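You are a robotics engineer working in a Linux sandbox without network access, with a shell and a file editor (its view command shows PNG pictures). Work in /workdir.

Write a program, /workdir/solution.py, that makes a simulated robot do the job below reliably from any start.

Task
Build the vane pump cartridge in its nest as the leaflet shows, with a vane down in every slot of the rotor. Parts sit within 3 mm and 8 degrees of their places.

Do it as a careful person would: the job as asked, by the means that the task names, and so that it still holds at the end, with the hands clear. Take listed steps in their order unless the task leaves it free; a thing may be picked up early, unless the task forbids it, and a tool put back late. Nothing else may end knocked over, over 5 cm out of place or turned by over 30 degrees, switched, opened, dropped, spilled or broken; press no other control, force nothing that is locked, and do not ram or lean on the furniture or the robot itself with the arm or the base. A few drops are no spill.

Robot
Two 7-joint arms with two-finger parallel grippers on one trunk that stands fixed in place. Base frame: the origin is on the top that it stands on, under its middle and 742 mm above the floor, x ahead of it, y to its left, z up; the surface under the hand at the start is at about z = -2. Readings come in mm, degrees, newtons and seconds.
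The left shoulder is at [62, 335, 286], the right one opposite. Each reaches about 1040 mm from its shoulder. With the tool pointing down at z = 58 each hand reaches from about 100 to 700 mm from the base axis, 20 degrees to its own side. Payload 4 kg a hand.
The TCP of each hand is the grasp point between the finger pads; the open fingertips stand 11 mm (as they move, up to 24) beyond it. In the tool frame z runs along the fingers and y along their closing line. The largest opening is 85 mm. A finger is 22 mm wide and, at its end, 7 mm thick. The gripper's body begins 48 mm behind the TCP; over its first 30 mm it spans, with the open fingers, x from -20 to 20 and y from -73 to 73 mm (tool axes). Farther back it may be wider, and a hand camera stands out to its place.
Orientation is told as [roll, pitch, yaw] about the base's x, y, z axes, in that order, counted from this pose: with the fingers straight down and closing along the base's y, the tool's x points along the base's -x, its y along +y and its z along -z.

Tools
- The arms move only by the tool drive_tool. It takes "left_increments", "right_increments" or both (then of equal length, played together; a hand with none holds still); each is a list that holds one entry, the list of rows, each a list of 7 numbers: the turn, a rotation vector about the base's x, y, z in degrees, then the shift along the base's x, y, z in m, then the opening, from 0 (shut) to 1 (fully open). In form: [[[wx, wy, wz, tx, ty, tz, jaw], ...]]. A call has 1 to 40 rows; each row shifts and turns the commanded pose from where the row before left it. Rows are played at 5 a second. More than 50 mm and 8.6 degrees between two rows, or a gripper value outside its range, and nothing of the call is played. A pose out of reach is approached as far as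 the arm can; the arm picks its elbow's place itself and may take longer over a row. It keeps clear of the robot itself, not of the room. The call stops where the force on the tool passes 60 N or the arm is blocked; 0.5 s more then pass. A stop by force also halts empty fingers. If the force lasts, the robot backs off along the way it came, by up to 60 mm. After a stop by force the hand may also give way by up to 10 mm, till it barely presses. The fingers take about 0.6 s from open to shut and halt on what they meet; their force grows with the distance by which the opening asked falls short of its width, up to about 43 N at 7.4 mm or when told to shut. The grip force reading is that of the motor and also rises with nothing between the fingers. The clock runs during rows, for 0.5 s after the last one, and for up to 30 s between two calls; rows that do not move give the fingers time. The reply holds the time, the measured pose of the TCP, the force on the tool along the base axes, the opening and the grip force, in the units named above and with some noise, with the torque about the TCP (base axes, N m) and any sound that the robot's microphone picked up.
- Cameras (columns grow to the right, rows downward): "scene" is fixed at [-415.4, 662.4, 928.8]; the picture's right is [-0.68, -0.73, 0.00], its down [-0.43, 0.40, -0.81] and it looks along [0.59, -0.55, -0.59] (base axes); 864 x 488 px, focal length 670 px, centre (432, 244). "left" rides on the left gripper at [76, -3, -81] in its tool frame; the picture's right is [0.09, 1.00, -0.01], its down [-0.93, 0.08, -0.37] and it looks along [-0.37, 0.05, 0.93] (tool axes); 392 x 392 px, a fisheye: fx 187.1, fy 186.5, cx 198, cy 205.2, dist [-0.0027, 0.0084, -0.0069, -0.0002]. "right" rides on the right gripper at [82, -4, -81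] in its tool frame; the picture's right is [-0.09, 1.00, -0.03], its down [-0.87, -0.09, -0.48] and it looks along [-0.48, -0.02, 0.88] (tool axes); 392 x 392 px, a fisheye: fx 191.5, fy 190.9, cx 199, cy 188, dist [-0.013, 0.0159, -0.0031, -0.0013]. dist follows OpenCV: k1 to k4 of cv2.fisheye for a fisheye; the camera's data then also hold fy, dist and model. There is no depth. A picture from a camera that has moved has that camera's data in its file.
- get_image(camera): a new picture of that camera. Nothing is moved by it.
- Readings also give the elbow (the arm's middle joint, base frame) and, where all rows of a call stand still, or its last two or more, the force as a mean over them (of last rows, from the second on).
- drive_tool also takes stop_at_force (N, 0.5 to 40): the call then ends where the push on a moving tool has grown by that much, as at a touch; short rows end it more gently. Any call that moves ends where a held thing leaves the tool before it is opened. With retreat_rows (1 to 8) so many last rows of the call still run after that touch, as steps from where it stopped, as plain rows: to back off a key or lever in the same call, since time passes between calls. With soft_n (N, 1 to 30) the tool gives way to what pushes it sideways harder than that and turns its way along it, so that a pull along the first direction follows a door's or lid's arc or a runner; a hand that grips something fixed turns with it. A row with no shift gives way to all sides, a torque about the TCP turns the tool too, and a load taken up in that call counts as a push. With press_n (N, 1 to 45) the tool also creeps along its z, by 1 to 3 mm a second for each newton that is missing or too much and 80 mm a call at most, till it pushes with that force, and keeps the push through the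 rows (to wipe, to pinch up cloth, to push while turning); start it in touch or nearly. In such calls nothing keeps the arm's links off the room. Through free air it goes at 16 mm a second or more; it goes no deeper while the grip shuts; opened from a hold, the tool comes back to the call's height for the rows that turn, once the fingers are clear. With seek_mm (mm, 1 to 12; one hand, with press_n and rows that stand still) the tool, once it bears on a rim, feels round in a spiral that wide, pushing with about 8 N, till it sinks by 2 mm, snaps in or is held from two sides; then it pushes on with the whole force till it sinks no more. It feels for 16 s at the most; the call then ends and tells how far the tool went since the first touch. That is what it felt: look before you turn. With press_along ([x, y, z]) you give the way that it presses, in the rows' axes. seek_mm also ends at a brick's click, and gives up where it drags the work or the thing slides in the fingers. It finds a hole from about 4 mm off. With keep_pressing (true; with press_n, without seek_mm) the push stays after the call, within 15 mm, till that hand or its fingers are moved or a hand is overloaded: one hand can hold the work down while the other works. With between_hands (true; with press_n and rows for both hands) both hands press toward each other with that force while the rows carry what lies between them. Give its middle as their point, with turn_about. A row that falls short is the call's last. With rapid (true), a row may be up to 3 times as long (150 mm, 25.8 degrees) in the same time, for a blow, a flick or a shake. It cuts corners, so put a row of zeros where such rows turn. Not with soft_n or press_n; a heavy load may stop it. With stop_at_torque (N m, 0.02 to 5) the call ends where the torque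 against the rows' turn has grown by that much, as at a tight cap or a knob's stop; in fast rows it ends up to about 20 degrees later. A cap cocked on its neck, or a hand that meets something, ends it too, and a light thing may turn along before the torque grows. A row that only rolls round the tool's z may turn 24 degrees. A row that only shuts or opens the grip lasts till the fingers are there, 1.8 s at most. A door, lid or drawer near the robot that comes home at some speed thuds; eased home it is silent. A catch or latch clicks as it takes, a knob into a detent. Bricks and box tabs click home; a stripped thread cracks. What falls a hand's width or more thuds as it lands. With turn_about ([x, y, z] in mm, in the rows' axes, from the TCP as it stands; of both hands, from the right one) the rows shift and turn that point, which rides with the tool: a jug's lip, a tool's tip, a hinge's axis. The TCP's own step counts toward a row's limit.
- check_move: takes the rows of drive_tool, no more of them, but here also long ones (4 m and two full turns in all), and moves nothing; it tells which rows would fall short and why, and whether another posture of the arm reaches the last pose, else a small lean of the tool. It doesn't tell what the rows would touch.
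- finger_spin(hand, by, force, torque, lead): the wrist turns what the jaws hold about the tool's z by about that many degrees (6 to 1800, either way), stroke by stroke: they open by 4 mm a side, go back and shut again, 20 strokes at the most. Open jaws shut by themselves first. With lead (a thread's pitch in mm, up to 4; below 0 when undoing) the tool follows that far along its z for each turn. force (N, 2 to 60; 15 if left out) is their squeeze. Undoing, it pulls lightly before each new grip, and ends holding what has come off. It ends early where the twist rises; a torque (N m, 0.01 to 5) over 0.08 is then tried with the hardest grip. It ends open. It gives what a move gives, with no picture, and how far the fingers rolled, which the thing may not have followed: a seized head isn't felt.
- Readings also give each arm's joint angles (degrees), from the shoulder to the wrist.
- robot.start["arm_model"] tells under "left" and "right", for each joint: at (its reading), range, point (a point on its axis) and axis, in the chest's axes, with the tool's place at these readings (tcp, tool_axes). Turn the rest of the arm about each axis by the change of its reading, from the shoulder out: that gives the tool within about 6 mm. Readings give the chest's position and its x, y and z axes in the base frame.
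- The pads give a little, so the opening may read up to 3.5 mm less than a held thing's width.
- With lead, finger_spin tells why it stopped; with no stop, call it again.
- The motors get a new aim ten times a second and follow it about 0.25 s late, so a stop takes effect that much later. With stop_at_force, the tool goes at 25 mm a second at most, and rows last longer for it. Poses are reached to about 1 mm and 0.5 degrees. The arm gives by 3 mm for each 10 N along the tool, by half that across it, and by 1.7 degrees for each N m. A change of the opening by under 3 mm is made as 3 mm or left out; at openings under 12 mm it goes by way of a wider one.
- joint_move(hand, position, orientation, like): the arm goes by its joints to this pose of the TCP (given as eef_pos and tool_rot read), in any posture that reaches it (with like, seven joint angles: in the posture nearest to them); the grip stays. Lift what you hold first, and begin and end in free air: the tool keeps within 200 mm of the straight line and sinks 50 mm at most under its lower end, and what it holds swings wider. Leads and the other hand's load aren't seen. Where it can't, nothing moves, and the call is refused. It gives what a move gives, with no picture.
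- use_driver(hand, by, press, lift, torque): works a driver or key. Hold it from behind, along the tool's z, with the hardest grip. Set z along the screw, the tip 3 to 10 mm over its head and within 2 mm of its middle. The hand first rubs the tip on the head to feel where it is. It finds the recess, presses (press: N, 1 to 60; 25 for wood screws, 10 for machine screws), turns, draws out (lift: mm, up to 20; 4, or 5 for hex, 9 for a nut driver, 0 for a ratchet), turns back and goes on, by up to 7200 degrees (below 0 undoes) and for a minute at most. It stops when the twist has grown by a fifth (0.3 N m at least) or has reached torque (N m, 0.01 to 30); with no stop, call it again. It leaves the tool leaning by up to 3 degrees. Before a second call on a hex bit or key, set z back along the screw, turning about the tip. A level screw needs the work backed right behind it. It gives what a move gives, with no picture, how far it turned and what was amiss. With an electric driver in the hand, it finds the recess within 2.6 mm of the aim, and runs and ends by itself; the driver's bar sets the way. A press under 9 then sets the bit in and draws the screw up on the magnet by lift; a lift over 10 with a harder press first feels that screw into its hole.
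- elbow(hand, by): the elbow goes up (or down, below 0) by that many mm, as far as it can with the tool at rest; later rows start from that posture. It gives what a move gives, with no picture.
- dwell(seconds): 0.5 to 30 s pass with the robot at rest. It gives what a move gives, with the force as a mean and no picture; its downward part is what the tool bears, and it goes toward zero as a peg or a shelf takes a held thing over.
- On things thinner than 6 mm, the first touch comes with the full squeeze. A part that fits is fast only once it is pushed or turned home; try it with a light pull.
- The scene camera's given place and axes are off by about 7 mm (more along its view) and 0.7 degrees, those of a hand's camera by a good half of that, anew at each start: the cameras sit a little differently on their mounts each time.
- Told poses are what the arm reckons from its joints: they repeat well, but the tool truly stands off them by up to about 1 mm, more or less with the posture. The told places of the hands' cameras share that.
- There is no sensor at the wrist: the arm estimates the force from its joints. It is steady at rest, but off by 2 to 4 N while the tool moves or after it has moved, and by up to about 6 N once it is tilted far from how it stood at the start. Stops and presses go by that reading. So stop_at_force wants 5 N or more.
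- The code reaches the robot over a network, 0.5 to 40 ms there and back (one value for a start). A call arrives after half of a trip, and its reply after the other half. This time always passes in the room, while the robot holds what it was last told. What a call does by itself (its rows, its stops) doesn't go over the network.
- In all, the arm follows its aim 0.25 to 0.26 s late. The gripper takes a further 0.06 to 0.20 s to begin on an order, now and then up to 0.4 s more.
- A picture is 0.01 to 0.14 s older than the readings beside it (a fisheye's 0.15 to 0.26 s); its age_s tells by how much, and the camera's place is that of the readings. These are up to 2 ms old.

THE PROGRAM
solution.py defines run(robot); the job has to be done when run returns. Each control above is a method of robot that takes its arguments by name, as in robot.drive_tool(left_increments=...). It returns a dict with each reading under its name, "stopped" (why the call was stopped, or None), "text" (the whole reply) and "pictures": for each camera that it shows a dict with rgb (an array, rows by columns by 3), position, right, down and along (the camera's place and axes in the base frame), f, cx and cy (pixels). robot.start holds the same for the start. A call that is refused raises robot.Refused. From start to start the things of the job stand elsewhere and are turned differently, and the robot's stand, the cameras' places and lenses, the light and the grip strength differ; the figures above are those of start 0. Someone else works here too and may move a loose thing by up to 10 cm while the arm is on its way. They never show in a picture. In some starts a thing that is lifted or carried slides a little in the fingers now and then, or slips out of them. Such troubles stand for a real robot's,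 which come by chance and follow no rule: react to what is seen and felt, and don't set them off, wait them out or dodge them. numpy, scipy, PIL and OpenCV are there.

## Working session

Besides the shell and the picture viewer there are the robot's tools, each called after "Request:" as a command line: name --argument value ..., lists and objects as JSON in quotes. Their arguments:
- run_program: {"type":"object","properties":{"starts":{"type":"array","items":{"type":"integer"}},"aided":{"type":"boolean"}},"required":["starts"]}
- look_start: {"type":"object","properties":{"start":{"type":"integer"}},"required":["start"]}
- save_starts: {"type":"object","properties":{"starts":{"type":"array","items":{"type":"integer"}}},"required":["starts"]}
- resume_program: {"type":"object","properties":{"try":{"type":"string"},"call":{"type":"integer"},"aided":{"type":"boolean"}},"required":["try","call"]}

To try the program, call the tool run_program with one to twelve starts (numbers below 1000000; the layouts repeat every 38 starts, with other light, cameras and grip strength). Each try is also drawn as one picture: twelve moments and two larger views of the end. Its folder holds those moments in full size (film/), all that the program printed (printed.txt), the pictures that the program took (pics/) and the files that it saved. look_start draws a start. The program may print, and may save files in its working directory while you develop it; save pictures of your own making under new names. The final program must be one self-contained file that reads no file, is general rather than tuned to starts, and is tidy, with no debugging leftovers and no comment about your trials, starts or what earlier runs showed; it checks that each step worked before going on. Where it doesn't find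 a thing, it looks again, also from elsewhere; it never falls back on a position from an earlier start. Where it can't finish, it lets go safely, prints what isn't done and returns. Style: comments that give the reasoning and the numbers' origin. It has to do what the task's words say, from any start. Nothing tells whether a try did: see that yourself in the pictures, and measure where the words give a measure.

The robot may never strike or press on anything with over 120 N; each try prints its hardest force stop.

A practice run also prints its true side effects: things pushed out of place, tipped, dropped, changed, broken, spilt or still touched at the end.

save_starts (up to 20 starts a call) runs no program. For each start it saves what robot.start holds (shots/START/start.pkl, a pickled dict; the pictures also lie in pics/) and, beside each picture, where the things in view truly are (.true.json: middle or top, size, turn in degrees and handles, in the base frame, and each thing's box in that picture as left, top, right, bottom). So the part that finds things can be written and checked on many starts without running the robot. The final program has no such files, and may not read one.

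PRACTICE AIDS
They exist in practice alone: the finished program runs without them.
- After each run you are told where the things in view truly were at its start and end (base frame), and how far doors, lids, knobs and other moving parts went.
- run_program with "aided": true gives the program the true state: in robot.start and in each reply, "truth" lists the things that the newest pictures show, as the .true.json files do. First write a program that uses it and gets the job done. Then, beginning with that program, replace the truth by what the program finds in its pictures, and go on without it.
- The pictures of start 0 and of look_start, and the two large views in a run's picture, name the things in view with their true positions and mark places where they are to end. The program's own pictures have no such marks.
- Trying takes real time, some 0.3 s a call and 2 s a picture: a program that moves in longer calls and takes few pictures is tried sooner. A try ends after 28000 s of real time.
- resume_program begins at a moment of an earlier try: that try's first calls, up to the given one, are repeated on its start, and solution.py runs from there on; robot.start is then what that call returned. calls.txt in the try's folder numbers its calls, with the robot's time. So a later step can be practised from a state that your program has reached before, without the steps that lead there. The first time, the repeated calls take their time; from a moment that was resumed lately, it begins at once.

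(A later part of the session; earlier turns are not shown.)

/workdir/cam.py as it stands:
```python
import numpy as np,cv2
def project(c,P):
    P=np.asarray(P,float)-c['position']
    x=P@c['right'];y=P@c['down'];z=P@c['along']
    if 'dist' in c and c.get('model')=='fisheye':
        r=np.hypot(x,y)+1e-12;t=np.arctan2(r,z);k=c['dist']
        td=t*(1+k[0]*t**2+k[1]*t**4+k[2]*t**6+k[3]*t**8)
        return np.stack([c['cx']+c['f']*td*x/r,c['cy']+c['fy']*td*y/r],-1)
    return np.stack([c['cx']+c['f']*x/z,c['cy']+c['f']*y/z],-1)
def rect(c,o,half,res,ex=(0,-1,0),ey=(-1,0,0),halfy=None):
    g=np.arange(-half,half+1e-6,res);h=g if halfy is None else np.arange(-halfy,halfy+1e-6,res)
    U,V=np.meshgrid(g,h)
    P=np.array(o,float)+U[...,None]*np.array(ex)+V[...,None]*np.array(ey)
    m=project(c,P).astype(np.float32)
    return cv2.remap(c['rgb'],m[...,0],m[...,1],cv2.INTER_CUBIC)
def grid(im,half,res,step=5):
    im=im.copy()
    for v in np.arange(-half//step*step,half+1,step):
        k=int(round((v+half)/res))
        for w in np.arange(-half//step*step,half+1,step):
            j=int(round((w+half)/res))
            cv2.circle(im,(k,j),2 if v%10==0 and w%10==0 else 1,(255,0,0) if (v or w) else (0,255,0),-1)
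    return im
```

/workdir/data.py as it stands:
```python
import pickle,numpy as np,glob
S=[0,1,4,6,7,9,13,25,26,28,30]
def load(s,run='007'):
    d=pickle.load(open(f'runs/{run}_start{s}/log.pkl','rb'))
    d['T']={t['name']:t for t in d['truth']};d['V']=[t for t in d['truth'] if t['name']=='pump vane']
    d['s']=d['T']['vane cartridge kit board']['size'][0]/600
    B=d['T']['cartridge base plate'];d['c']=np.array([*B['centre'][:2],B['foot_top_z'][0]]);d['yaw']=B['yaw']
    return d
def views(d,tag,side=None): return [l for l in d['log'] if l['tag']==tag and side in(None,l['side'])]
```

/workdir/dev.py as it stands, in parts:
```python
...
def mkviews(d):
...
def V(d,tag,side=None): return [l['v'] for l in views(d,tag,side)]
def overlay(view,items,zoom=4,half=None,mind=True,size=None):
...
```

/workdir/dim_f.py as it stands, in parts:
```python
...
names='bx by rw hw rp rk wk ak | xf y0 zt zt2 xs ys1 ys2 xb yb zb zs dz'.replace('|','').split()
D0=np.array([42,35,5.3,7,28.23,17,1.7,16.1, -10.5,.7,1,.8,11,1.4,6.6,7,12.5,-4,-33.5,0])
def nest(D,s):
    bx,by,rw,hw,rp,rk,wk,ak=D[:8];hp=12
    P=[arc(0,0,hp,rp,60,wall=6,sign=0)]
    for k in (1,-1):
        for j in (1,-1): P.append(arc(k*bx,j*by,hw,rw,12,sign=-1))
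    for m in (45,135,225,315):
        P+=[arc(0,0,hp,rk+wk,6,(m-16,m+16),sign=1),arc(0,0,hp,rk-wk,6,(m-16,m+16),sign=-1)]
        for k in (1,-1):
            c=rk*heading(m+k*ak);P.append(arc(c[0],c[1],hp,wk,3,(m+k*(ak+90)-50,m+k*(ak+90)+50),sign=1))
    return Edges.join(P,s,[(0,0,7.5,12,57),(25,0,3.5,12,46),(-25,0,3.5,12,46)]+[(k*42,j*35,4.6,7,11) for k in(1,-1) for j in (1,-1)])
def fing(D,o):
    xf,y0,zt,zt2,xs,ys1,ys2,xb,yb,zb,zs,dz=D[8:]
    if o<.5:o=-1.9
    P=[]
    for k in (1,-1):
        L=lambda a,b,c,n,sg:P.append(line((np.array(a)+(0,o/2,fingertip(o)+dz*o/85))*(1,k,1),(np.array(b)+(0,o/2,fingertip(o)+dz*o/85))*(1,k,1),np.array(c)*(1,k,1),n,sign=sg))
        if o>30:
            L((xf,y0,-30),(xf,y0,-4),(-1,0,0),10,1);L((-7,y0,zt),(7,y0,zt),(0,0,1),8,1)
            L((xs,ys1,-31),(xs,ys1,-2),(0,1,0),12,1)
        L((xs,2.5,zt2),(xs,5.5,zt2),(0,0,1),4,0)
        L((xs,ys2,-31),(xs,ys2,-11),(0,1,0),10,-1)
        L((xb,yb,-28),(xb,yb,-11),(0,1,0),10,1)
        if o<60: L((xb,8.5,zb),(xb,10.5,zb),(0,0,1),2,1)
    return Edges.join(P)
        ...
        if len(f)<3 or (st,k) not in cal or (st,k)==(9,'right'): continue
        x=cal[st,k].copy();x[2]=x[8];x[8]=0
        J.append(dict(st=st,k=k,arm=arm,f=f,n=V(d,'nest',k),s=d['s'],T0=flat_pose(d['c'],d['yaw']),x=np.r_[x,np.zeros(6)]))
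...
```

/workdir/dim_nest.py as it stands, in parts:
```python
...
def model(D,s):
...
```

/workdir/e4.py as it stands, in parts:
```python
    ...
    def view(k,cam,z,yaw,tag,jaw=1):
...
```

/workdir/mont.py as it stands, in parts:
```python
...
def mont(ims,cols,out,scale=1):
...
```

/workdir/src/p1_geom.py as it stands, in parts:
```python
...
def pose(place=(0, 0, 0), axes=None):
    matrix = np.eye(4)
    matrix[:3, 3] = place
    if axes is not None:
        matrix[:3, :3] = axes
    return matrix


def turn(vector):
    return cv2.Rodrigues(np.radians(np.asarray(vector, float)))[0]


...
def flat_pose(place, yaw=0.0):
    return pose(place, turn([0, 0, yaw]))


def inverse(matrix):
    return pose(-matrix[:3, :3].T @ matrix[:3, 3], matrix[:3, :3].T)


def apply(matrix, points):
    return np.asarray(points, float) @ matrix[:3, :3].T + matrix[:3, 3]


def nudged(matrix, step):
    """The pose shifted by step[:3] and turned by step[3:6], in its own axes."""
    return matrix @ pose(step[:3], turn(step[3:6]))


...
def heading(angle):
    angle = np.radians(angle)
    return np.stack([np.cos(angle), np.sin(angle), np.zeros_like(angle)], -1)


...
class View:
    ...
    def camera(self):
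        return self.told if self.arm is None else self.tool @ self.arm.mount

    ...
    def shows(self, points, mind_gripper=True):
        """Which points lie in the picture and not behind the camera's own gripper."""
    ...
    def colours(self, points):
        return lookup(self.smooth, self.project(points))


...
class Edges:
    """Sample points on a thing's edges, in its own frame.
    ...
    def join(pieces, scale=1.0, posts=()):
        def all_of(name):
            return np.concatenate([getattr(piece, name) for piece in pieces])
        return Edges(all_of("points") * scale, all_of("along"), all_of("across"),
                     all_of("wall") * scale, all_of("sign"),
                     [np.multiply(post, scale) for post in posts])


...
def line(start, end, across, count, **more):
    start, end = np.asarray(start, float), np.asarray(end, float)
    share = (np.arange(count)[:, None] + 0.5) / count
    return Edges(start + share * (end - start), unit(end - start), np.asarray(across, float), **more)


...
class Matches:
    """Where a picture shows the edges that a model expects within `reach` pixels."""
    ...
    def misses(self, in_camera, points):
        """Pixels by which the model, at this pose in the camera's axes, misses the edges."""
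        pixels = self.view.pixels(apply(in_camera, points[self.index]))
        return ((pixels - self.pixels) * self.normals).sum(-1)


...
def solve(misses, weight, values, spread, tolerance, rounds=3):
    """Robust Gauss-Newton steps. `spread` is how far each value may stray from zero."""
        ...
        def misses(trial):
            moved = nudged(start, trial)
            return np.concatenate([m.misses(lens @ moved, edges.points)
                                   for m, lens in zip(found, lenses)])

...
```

```bash
cd /workdir; sed -i 's/L((-7,y0,zt),(7,y0,zt)/L((-7,zs,zt),(7,zs,zt)/; s/-10.5,.7,1,.8,11,1.4,6.6,7,12.5,-4,-33.5,0\]/-10.8,.2,1,.5,11,1.5,6.7,7,13.4,-2.7,1.2,0]/; s/P=\[arc(0,0,hp,rp,60,wall=6,sign=0)\]/P=[]/' dim_f.py; python3 dim_f.py | tr -s ' ' | tail -7
cat > dim_p.py <<'E'
from dev import *
np.set_printoptions(precision=2,suppress=True,linewidth=200)
cal=pickle.load(open('cal1.pkl','rb'))
def ring(D,s):
    ro,a,b,rd,rh,c4=D;t=np.arange(0,360,7.5);h=heading(t)
    r=(a+b)/2+(a-b)/2*np.cos(2*np.radians(t))+c4*np.cos(4*np.radians(t))
    return Edges.join([arc(0,0,24,ro,60,wall=24),Edges(h*r[:,None]+(0,0,24),heading(t+90),-h,24)]+[arc(k*rd,0,24,rh,10,hole=True,sign=-1) for k in(1,-1)],s)
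def rotor(D,s):
    ro,sq,w,ri=D;P=[]
    for a in range(0,360,45):
        P.append(arc(0,0,24,ro,5,(a-15,a+15),wall=24));u=heading(a+22.5);v=heading(a+112.5)
        for k in(1,-1):P.append(line(u*11+k*w*v+24*UP,u*18.5+k*w*v+24*UP,-k*v,4))
        P.append(line(u*ri-.5*v+24*UP,u*ri+.5*v+24*UP,u,1))
    for a in range(0,360,90):
        u=heading(a);v=heading(a+90.);P.append(line(u*sq-3.5*v+24*UP,u*sq+3.5*v+24*UP,-u,4,sign=-1))
    return Edges.join(P,s)
def top(D,s):
    ro,rhub,hh,rb,rd,rh=D
    return Edges.join([arc(0,0,10,ro,60,wall=10),arc(0,0,hh,rhub,30,wall=14),arc(0,0,hh,rb,16,hole=True)]+[arc(k*rd,0,10,rh,10,hole=True,sign=-1) for k in(1,-1)],s,[(0,0,14.5,10,22)])
def racks(D,s):
    hl,hw,sl,sw,x0,dy=D;P=[]
    for y in(0,dy):
        for k in(1,-1):
            P+=[line((x0-hl+3,y+k*hw,10),(x0+hl-3,y+k*hw,10),(0,k,0),20,wall=10),line((x0+k*hl,y-10,10),(x0+k*hl,y+10,10),(k,0,0),6,wall=10)]
    return Edges.join(P,s)
ims=[]
for name,model,D0 in(('cam ring',ring,[28.5,20.3,23,25,2.3,0]),('slotted rotor',rotor,[19.7,4.7,1.6,9.7]),('top port plate',top,[28.5,13.5,24,4.7,25,2.3]),('vanes',racks,[85.5,13,5,1.6,177.5,-80])):
  res=[];D0=np.array(D0,float)
  for st in S:
    d=mkviews(load(st));s=d['s'];vs=V(d,name)
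    if len(vs)<3 or (st,vs[0].arm.side) not in cal: continue
    arm=vs[0].arm;x=cal[st,arm.side];arm.mount=pose(x[:3])@arm.told_mount@pose(axes=turn(x[3:6]))
    N=nudged(flat_pose(d['c'],d['yaw']),x[6:12]*[1,1,1,0,0,1])
    if name=='vanes': T0=N
    else:
        t=d['T'][name]
        if t['tilt']: continue
        T0=flat_pose([*t['centre'][:2],N[2,3]],t['yaw'])
    x=np.zeros(6+len(D0));sp=np.r_[2,2,2,1,1,2,np.ones(len(D0))]
    for reach in (3,2,1.5,1.5):
        f=[Matches(v,model(D0+x[6:],s),nudged(T0,x[:6]),reach) for v in vs]
        def mis(x):
            pts=model(D0+x[6:],s).points
            return np.concatenate([q.misses(inverse(q.view.camera)@nudged(T0,x[:6]),pts) for q in f])
        x,r=solve(mis,np.concatenate([q.weight for q in f]),x,sp,.6*reach)
    res.append(np.r_[x[:6],D0+x[6:],np.median(abs(r))])
    if name!='vanes' and st in(1,6,7,25,26,28): ims.append(overlay(vs[2],[(model(D0+x[6:],s),nudged(T0,x[:6]))],size=300)[:300,:300])
  print(name,len(res));print(np.mean(res,0));print(np.std(res,0))
mont(ims,6,'v/a.png')
E
python3 dim_p.py
```

```text
26 left [ 3.14 1.56 2.65 0.07 0.12 -0.02 0.36 -0.08 -0.3 -0.27 0.45 0.23 -0.35 0.03 0.07 0.21 -0.51 0.21] [0.18 0.12]
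26 right [ 1.57 1.98 -4.8 0.22 0.48 -0.37 0.42 0.04 0.01 -0.26 0.28 0.4 -0.07 -0.17 -0.05 -0.06 -0.22 -0.1 ] [0.2 0.19]
28 left [ 0.91 -1.28 2.41 0.11 0.43 0.39 -0.15 -0.39 0.8 0.02 -0.04 0.41 0.18 0.35 -0.08 0.08 -0.05 -0.09] [0.11 0.12]
28 right [-2.03 1.13 3.71 -0.17 0.18 0.18 0.13 0.01 -0.03 0.04 0.01 0.28 -0.32 0.43 0.13 -0.32 -0.15 -0.05] [0.13 0.19]
30 left [ 1.78 1.53 3.35 -0.56 0.1 0.11 0.23 0.86 0.12 0.01 0.01 -0.06 0.15 0.21 -0.01 -0.19 0.13 -0.1 ] [0.12 0.1 ]
30 right [ 2.26 -2.05 -2. -0.37 0.74 -0.37 0.01 0.32 -0.37 -0. -0.05 0.04 -0.1 0.15 -0.01 -0.27 0.09 -0.08] [0.11 0.12]
{'bx': 42.01, 'by': 35.02, 'rw': 5.25, 'hw': 6.79, 'rp': 28.23, 'rk': 16.95, 'wk': 1.73, 'ak': 16.2, 'xf': -10.84, 'y0': 0.14, 'zt': 3.9, 'zt2': 0.55, 'xs': 11.12, 'ys1': 1.5, 'ys2': 6.7, 'xb': 7.08, 'yb': 13.41, 'zb': -2.63, 'zs': 0.13, 'dz': 0.07}
cam ring 9
[-0.21 -0.   -4.15  0.02  0.03 -0.01 28.74 20.35 22.68 24.84  2.01  0.02  0.16]
[0.44 0.83 0.52 0.5  0.41 0.38 0.11 0.13 0.12 0.05 0.18 0.02 0.05]
slotted rotor 10
[-0.49 -0.03 -3.97  0.07  0.06  0.33 19.26  4.78  1.67  8.98  0.18]
[0.45 0.61 0.64 0.42 0.79 0.29 0.07 0.13 0.11 0.06 0.05]
top port plate 8
[-0.35 -0.07 -2.26 -0.03 -0.03 -0.06 28.66 13.86 22.82  4.66 24.8   2.2   0.19]
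[0.53 0.48 0.9  0.43 0.62 0.31 0.17 0.28 0.63 0.11 0.16 0.13 0.05]
vanes 9
[ -0.15  -0.34  -6.71  -0.27  -0.11   0.03  85.65  13.15   5.     1.6  177.46 -79.9    0.19]
[0.19 0.44 0.72 0.19 0.21 0.03 0.15 0.12 0.   0.   0.05 0.14 0.05]
```

View /workdir/v/a.png

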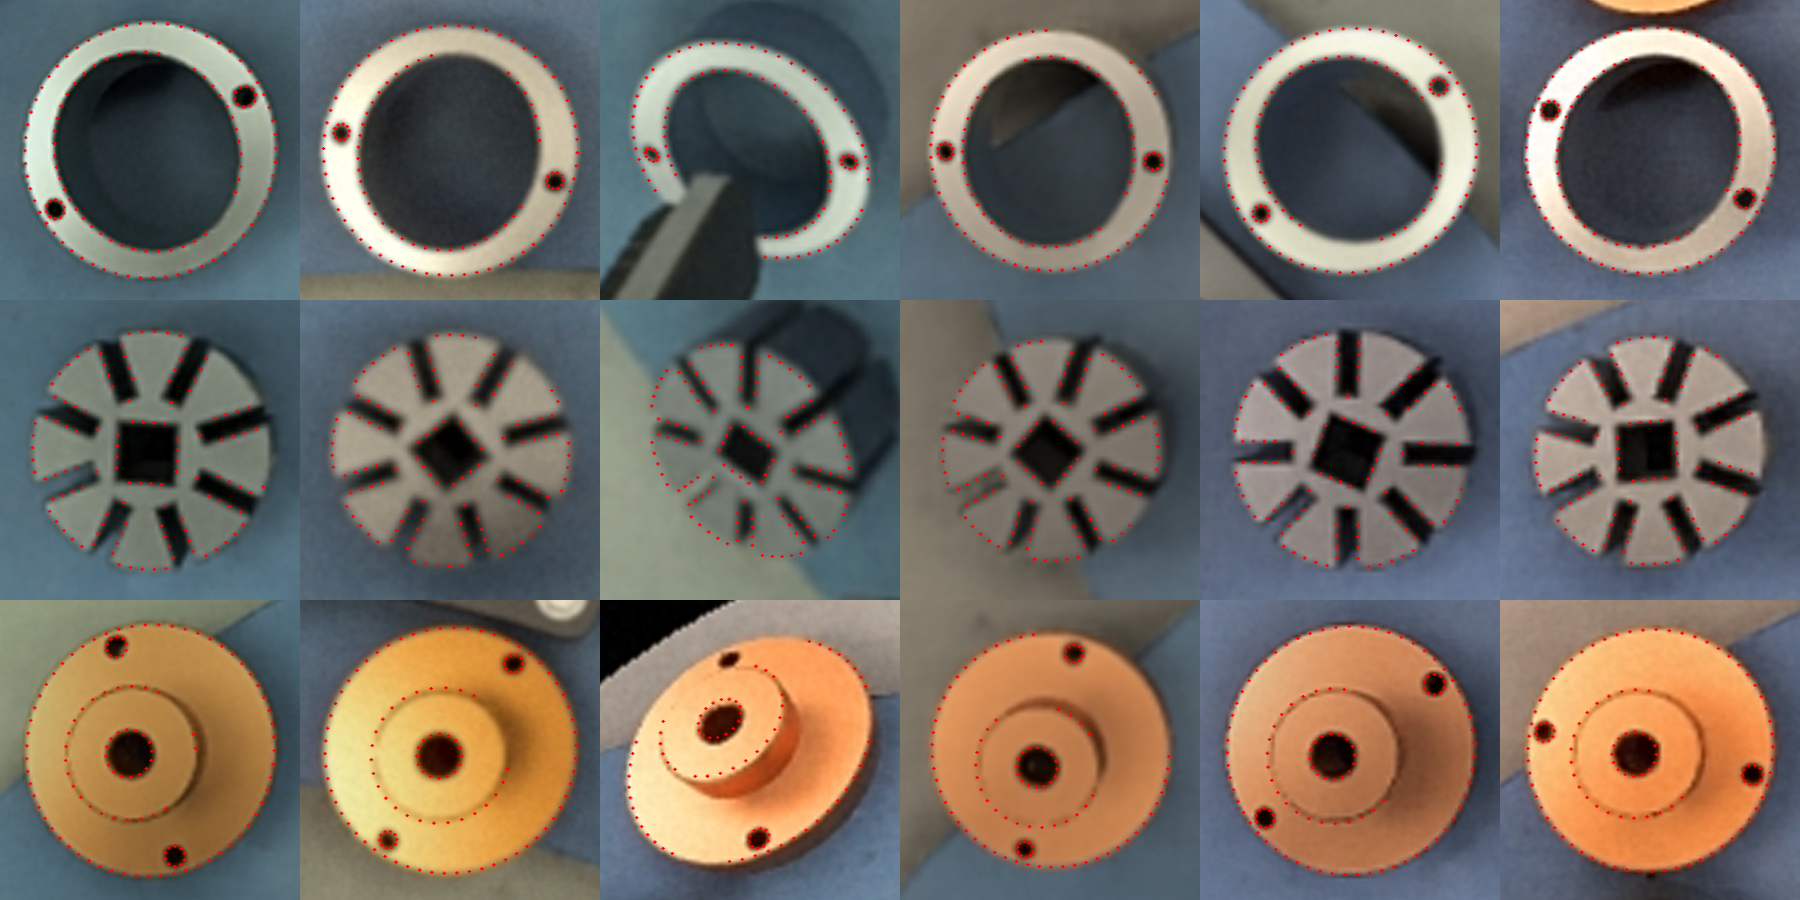

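```bash
cd /workdir; sed -i 's/hp=12/hp=16/; s/42,35,5.3,7,28.23/42,35,5.3,10.8,28.23/; s/-10.8,.2,1,.5,11,1.5,6.7,7,13.4,-2.7,1.2,0\]/-10.8,.15,0,-3.4,11,1.5,6.7,7,13.4,-6.6,.15,0]/; s/x\[2\]=x\[8\];/x[2]=x[8]-4*d["s"];/; s/7.5,12,57/7.5,16,57/; s/3.5,12,46/3.5,16,51/g; s/4.6,7,11/4.6,11,15/; s/(xf,y0,-30),(xf,y0,-4)/(xf,y0,-33),(xf,y0,-6)/; s/ys1,-31),(xs,ys1,-2)/ys1,-34),(xs,ys1,-6)/; s/ys2,-31),(xs,ys2,-11)/ys2,-34),(xs,ys2,-15)/; s/yb,-28),(xb,yb,-11)/yb,-31),(xb,yb,-15)/' dim_f.py; python3 dim_f.py | tr -s ' ' | tail -3
sed -i 's/arc(0,0,10,ro,60,wall=10)/arc(0,0,12,ro,60,wall=12)/; s/k\*rd,0,10,rh/k*rd,0,12,rh/; s/14.5,10,22/14.5,12,22/; s/,10),/,7),/g; s/wall=10/wall=7/g' dim_p.py; python3 dim_p.py
cat > t.py <<'E'
from dev import *
from cam import grid as gg
cal=pickle.load(open('cal1.pkl','rb'))
acc=[[],[],[]]
for st in S:
    d=mkviews(load(st))
    for k,arm in d['arms'].items():
        if (st,k) not in cal: continue
        x=cal[st,k];arm.mount=pose(x[:3])@arm.told_mount@pose(axes=turn(x[3:6]));N=nudged(flat_pose(d['c'],d['yaw']),x[6:12])
        for l in d['log']:
            if l['side']!=k: continue
            v=l['v'];e=apply(inverse(N),v.camera[:3,3])
            g=grid(np.arange(-35,35.01,.125),np.arange(-35,35.01,.125))
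            if abs(e[1])>75 and abs(e[0])<60 and e[2]<200 and v.shows(apply(N,[[0,0,56.]]))[0]:
                P=np.stack([g[...,0],g[...,2],35-g[...,1]],-1)*d['s'];acc[0].append(v.colours(apply(N,P)))
            if abs(e[0])>130 and abs(e[1])<60 and e[2]<150 and v.shows(apply(N,[[0,0,56.]]))[0]:
                P=np.stack([g[...,2],g[...,0],35-g[...,1]],-1)*d['s'];acc[1].append(v.colours(apply(N,P)))
                P=np.stack([g[...,2]+24.8,g[...,0],35-g[...,1]],-1)*d['s'];acc[2].append(v.colours(apply(N,P)))
print([len(a) for a in acc])
mont([gg(np.clip(np.median(a,0)*1.2,0,255).astype(np.uint8),35,.125) for a in acc],3,'v/a.png')
E
python3 t.py
```

```text
30 left [ 1.77 1.52 -0.63 -0.55 0.1 0.11 0.23 0.86 0.39 0.01 0.01 -0.05 0.15 0.2 -0.01 -0.22 0.14 -0.1 ] [0.12 0.1 ]
30 right [ 2.28 -2.05 -5.95 -0.37 0.74 -0.36 0.02 0.32 -0.12 0. -0.06 0.04 -0.1 0.15 -0. -0.28 0.09 -0.08] [0.11 0.13]
{'bx': 42.01, 'by': 35.02, 'rw': 5.25, 'hw': 10.79, 'rp': 28.23, 'rk': 16.95, 'wk': 1.73, 'ak': 16.19, 'xf': -10.84, 'y0': 0.14, 'zt': -0.01, 'zt2': -3.4, 'xs': 11.12, 'ys1': 1.5, 'ys2': 6.7, 'xb': 7.08, 'yb': 13.41, 'zb': -6.58, 'zs': 0.15, 'dz': 0.06}
cam ring 9
[-0.22 -0.   -0.11  0.03  0.05  0.   28.74 20.35 22.68 24.83  2.02  0.02  0.16]
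[0.44 0.83 0.42 0.5  0.44 0.38 0.11 0.13 0.12 0.05 0.17 0.02 0.05]
slotted rotor 10
[-0.49 -0.03  0.04  0.06  0.03  0.32 19.27  4.78  1.67  8.99  0.18]
[0.44 0.6  0.59 0.38 0.75 0.29 0.07 0.14 0.11 0.06 0.05]
top port plate 8
[-0.38 -0.11 -0.18 -0.27  0.19 -0.1  28.65 13.3  24.14  4.65 24.77  2.2   0.19]
[0.57 0.49 0.87 0.32 0.55 0.33 0.16 0.42 0.65 0.15 0.15 0.14 0.08]
vanes 9
[ -0.17  -0.31   0.32  -0.27  -0.14   0.03  85.65  13.15   5.     1.6  177.46 -79.91   0.19]
[0.17 0.46 0.85 0.25 0.21 0.04 0.16 0.12 0.   0.   0.05 0.09 0.06]
[8, 0, 0]
numpy/_core/fromnumeric.py:3860: RuntimeWarning: Mean of empty slice.
  return _methods._mean(a, axis=axis, dtype=dtype,
numpy/_core/_methods.py:144: RuntimeWarning: invalid value encountered in scalar divide
  ret = ret.dtype.type(ret / rcount)
/workdir/t.py:20: RuntimeWarning: invalid value encountered in cast
  mont([gg(np.clip(np.median(a,0)*1.2,0,255).astype(np.uint8),35,.125) for a in acc],3,'v/a.png')
Traceback (most recent call last):
  File "/workdir/t.py", line 20, in <module>
    mont([gg(np.clip(np.median(a,0)*1.2,0,255).astype(np.uint8),35,.125) for a in acc],3,'v/a.png')
          ~~^^^^^^^^^^^^^^^^^^^^^^^^^^^^^^^^^^^^^^^^^^^^^^^^^^^^^^^^^^^^
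  File "/workdir/cam.py", line 22, in grid
    cv2.circle(im,(k,j),2 if v%10==0 and w%10==0 else 1,(255,0,0) if (v or w) else (0,255,0),-1)
    ~~~~~~~~~~^^^^^^^^^^^^^^^^^^^^^^^^^^^^^^^^^^^^^^^^^^^^^^^^^^^^^^^^^^^^^^^^^^^^^^^^^^^^^^^^^^
cv2.error: OpenCV(4.12.0) :-1: error: (-5:Bad argument) in function 'circle'
> Overload resolution failed:
>  - img is not a numpy array, neither a scalar
>  - Expected Ptr<cv::UMat> for argument 'img'
```

View /workdir/v/a.png

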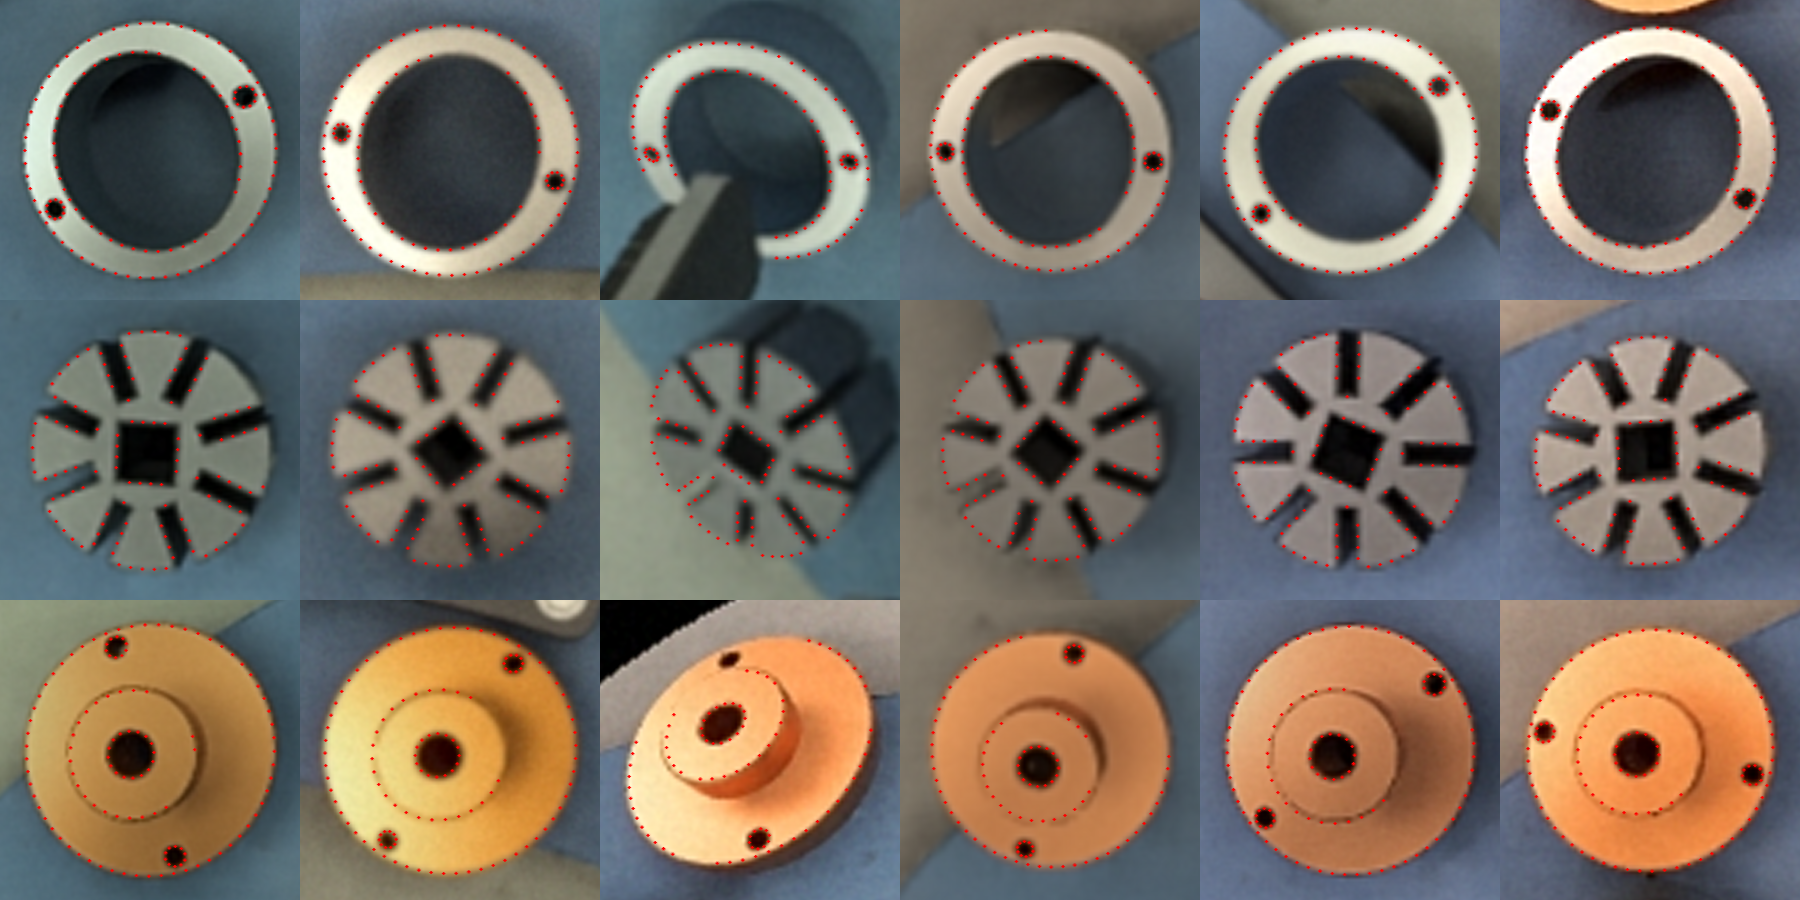

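```bash
cd /workdir
sed -i 's/^mont(.*/mont([gg(np.clip(a*1.2,0,255).astype(np.uint8),35,.125) for a in (np.median(acc[0],0),acc[0][0])],2,"v\/a.png")/' t.py; python3 t.py
```

```text
[8, 0, 0]
```

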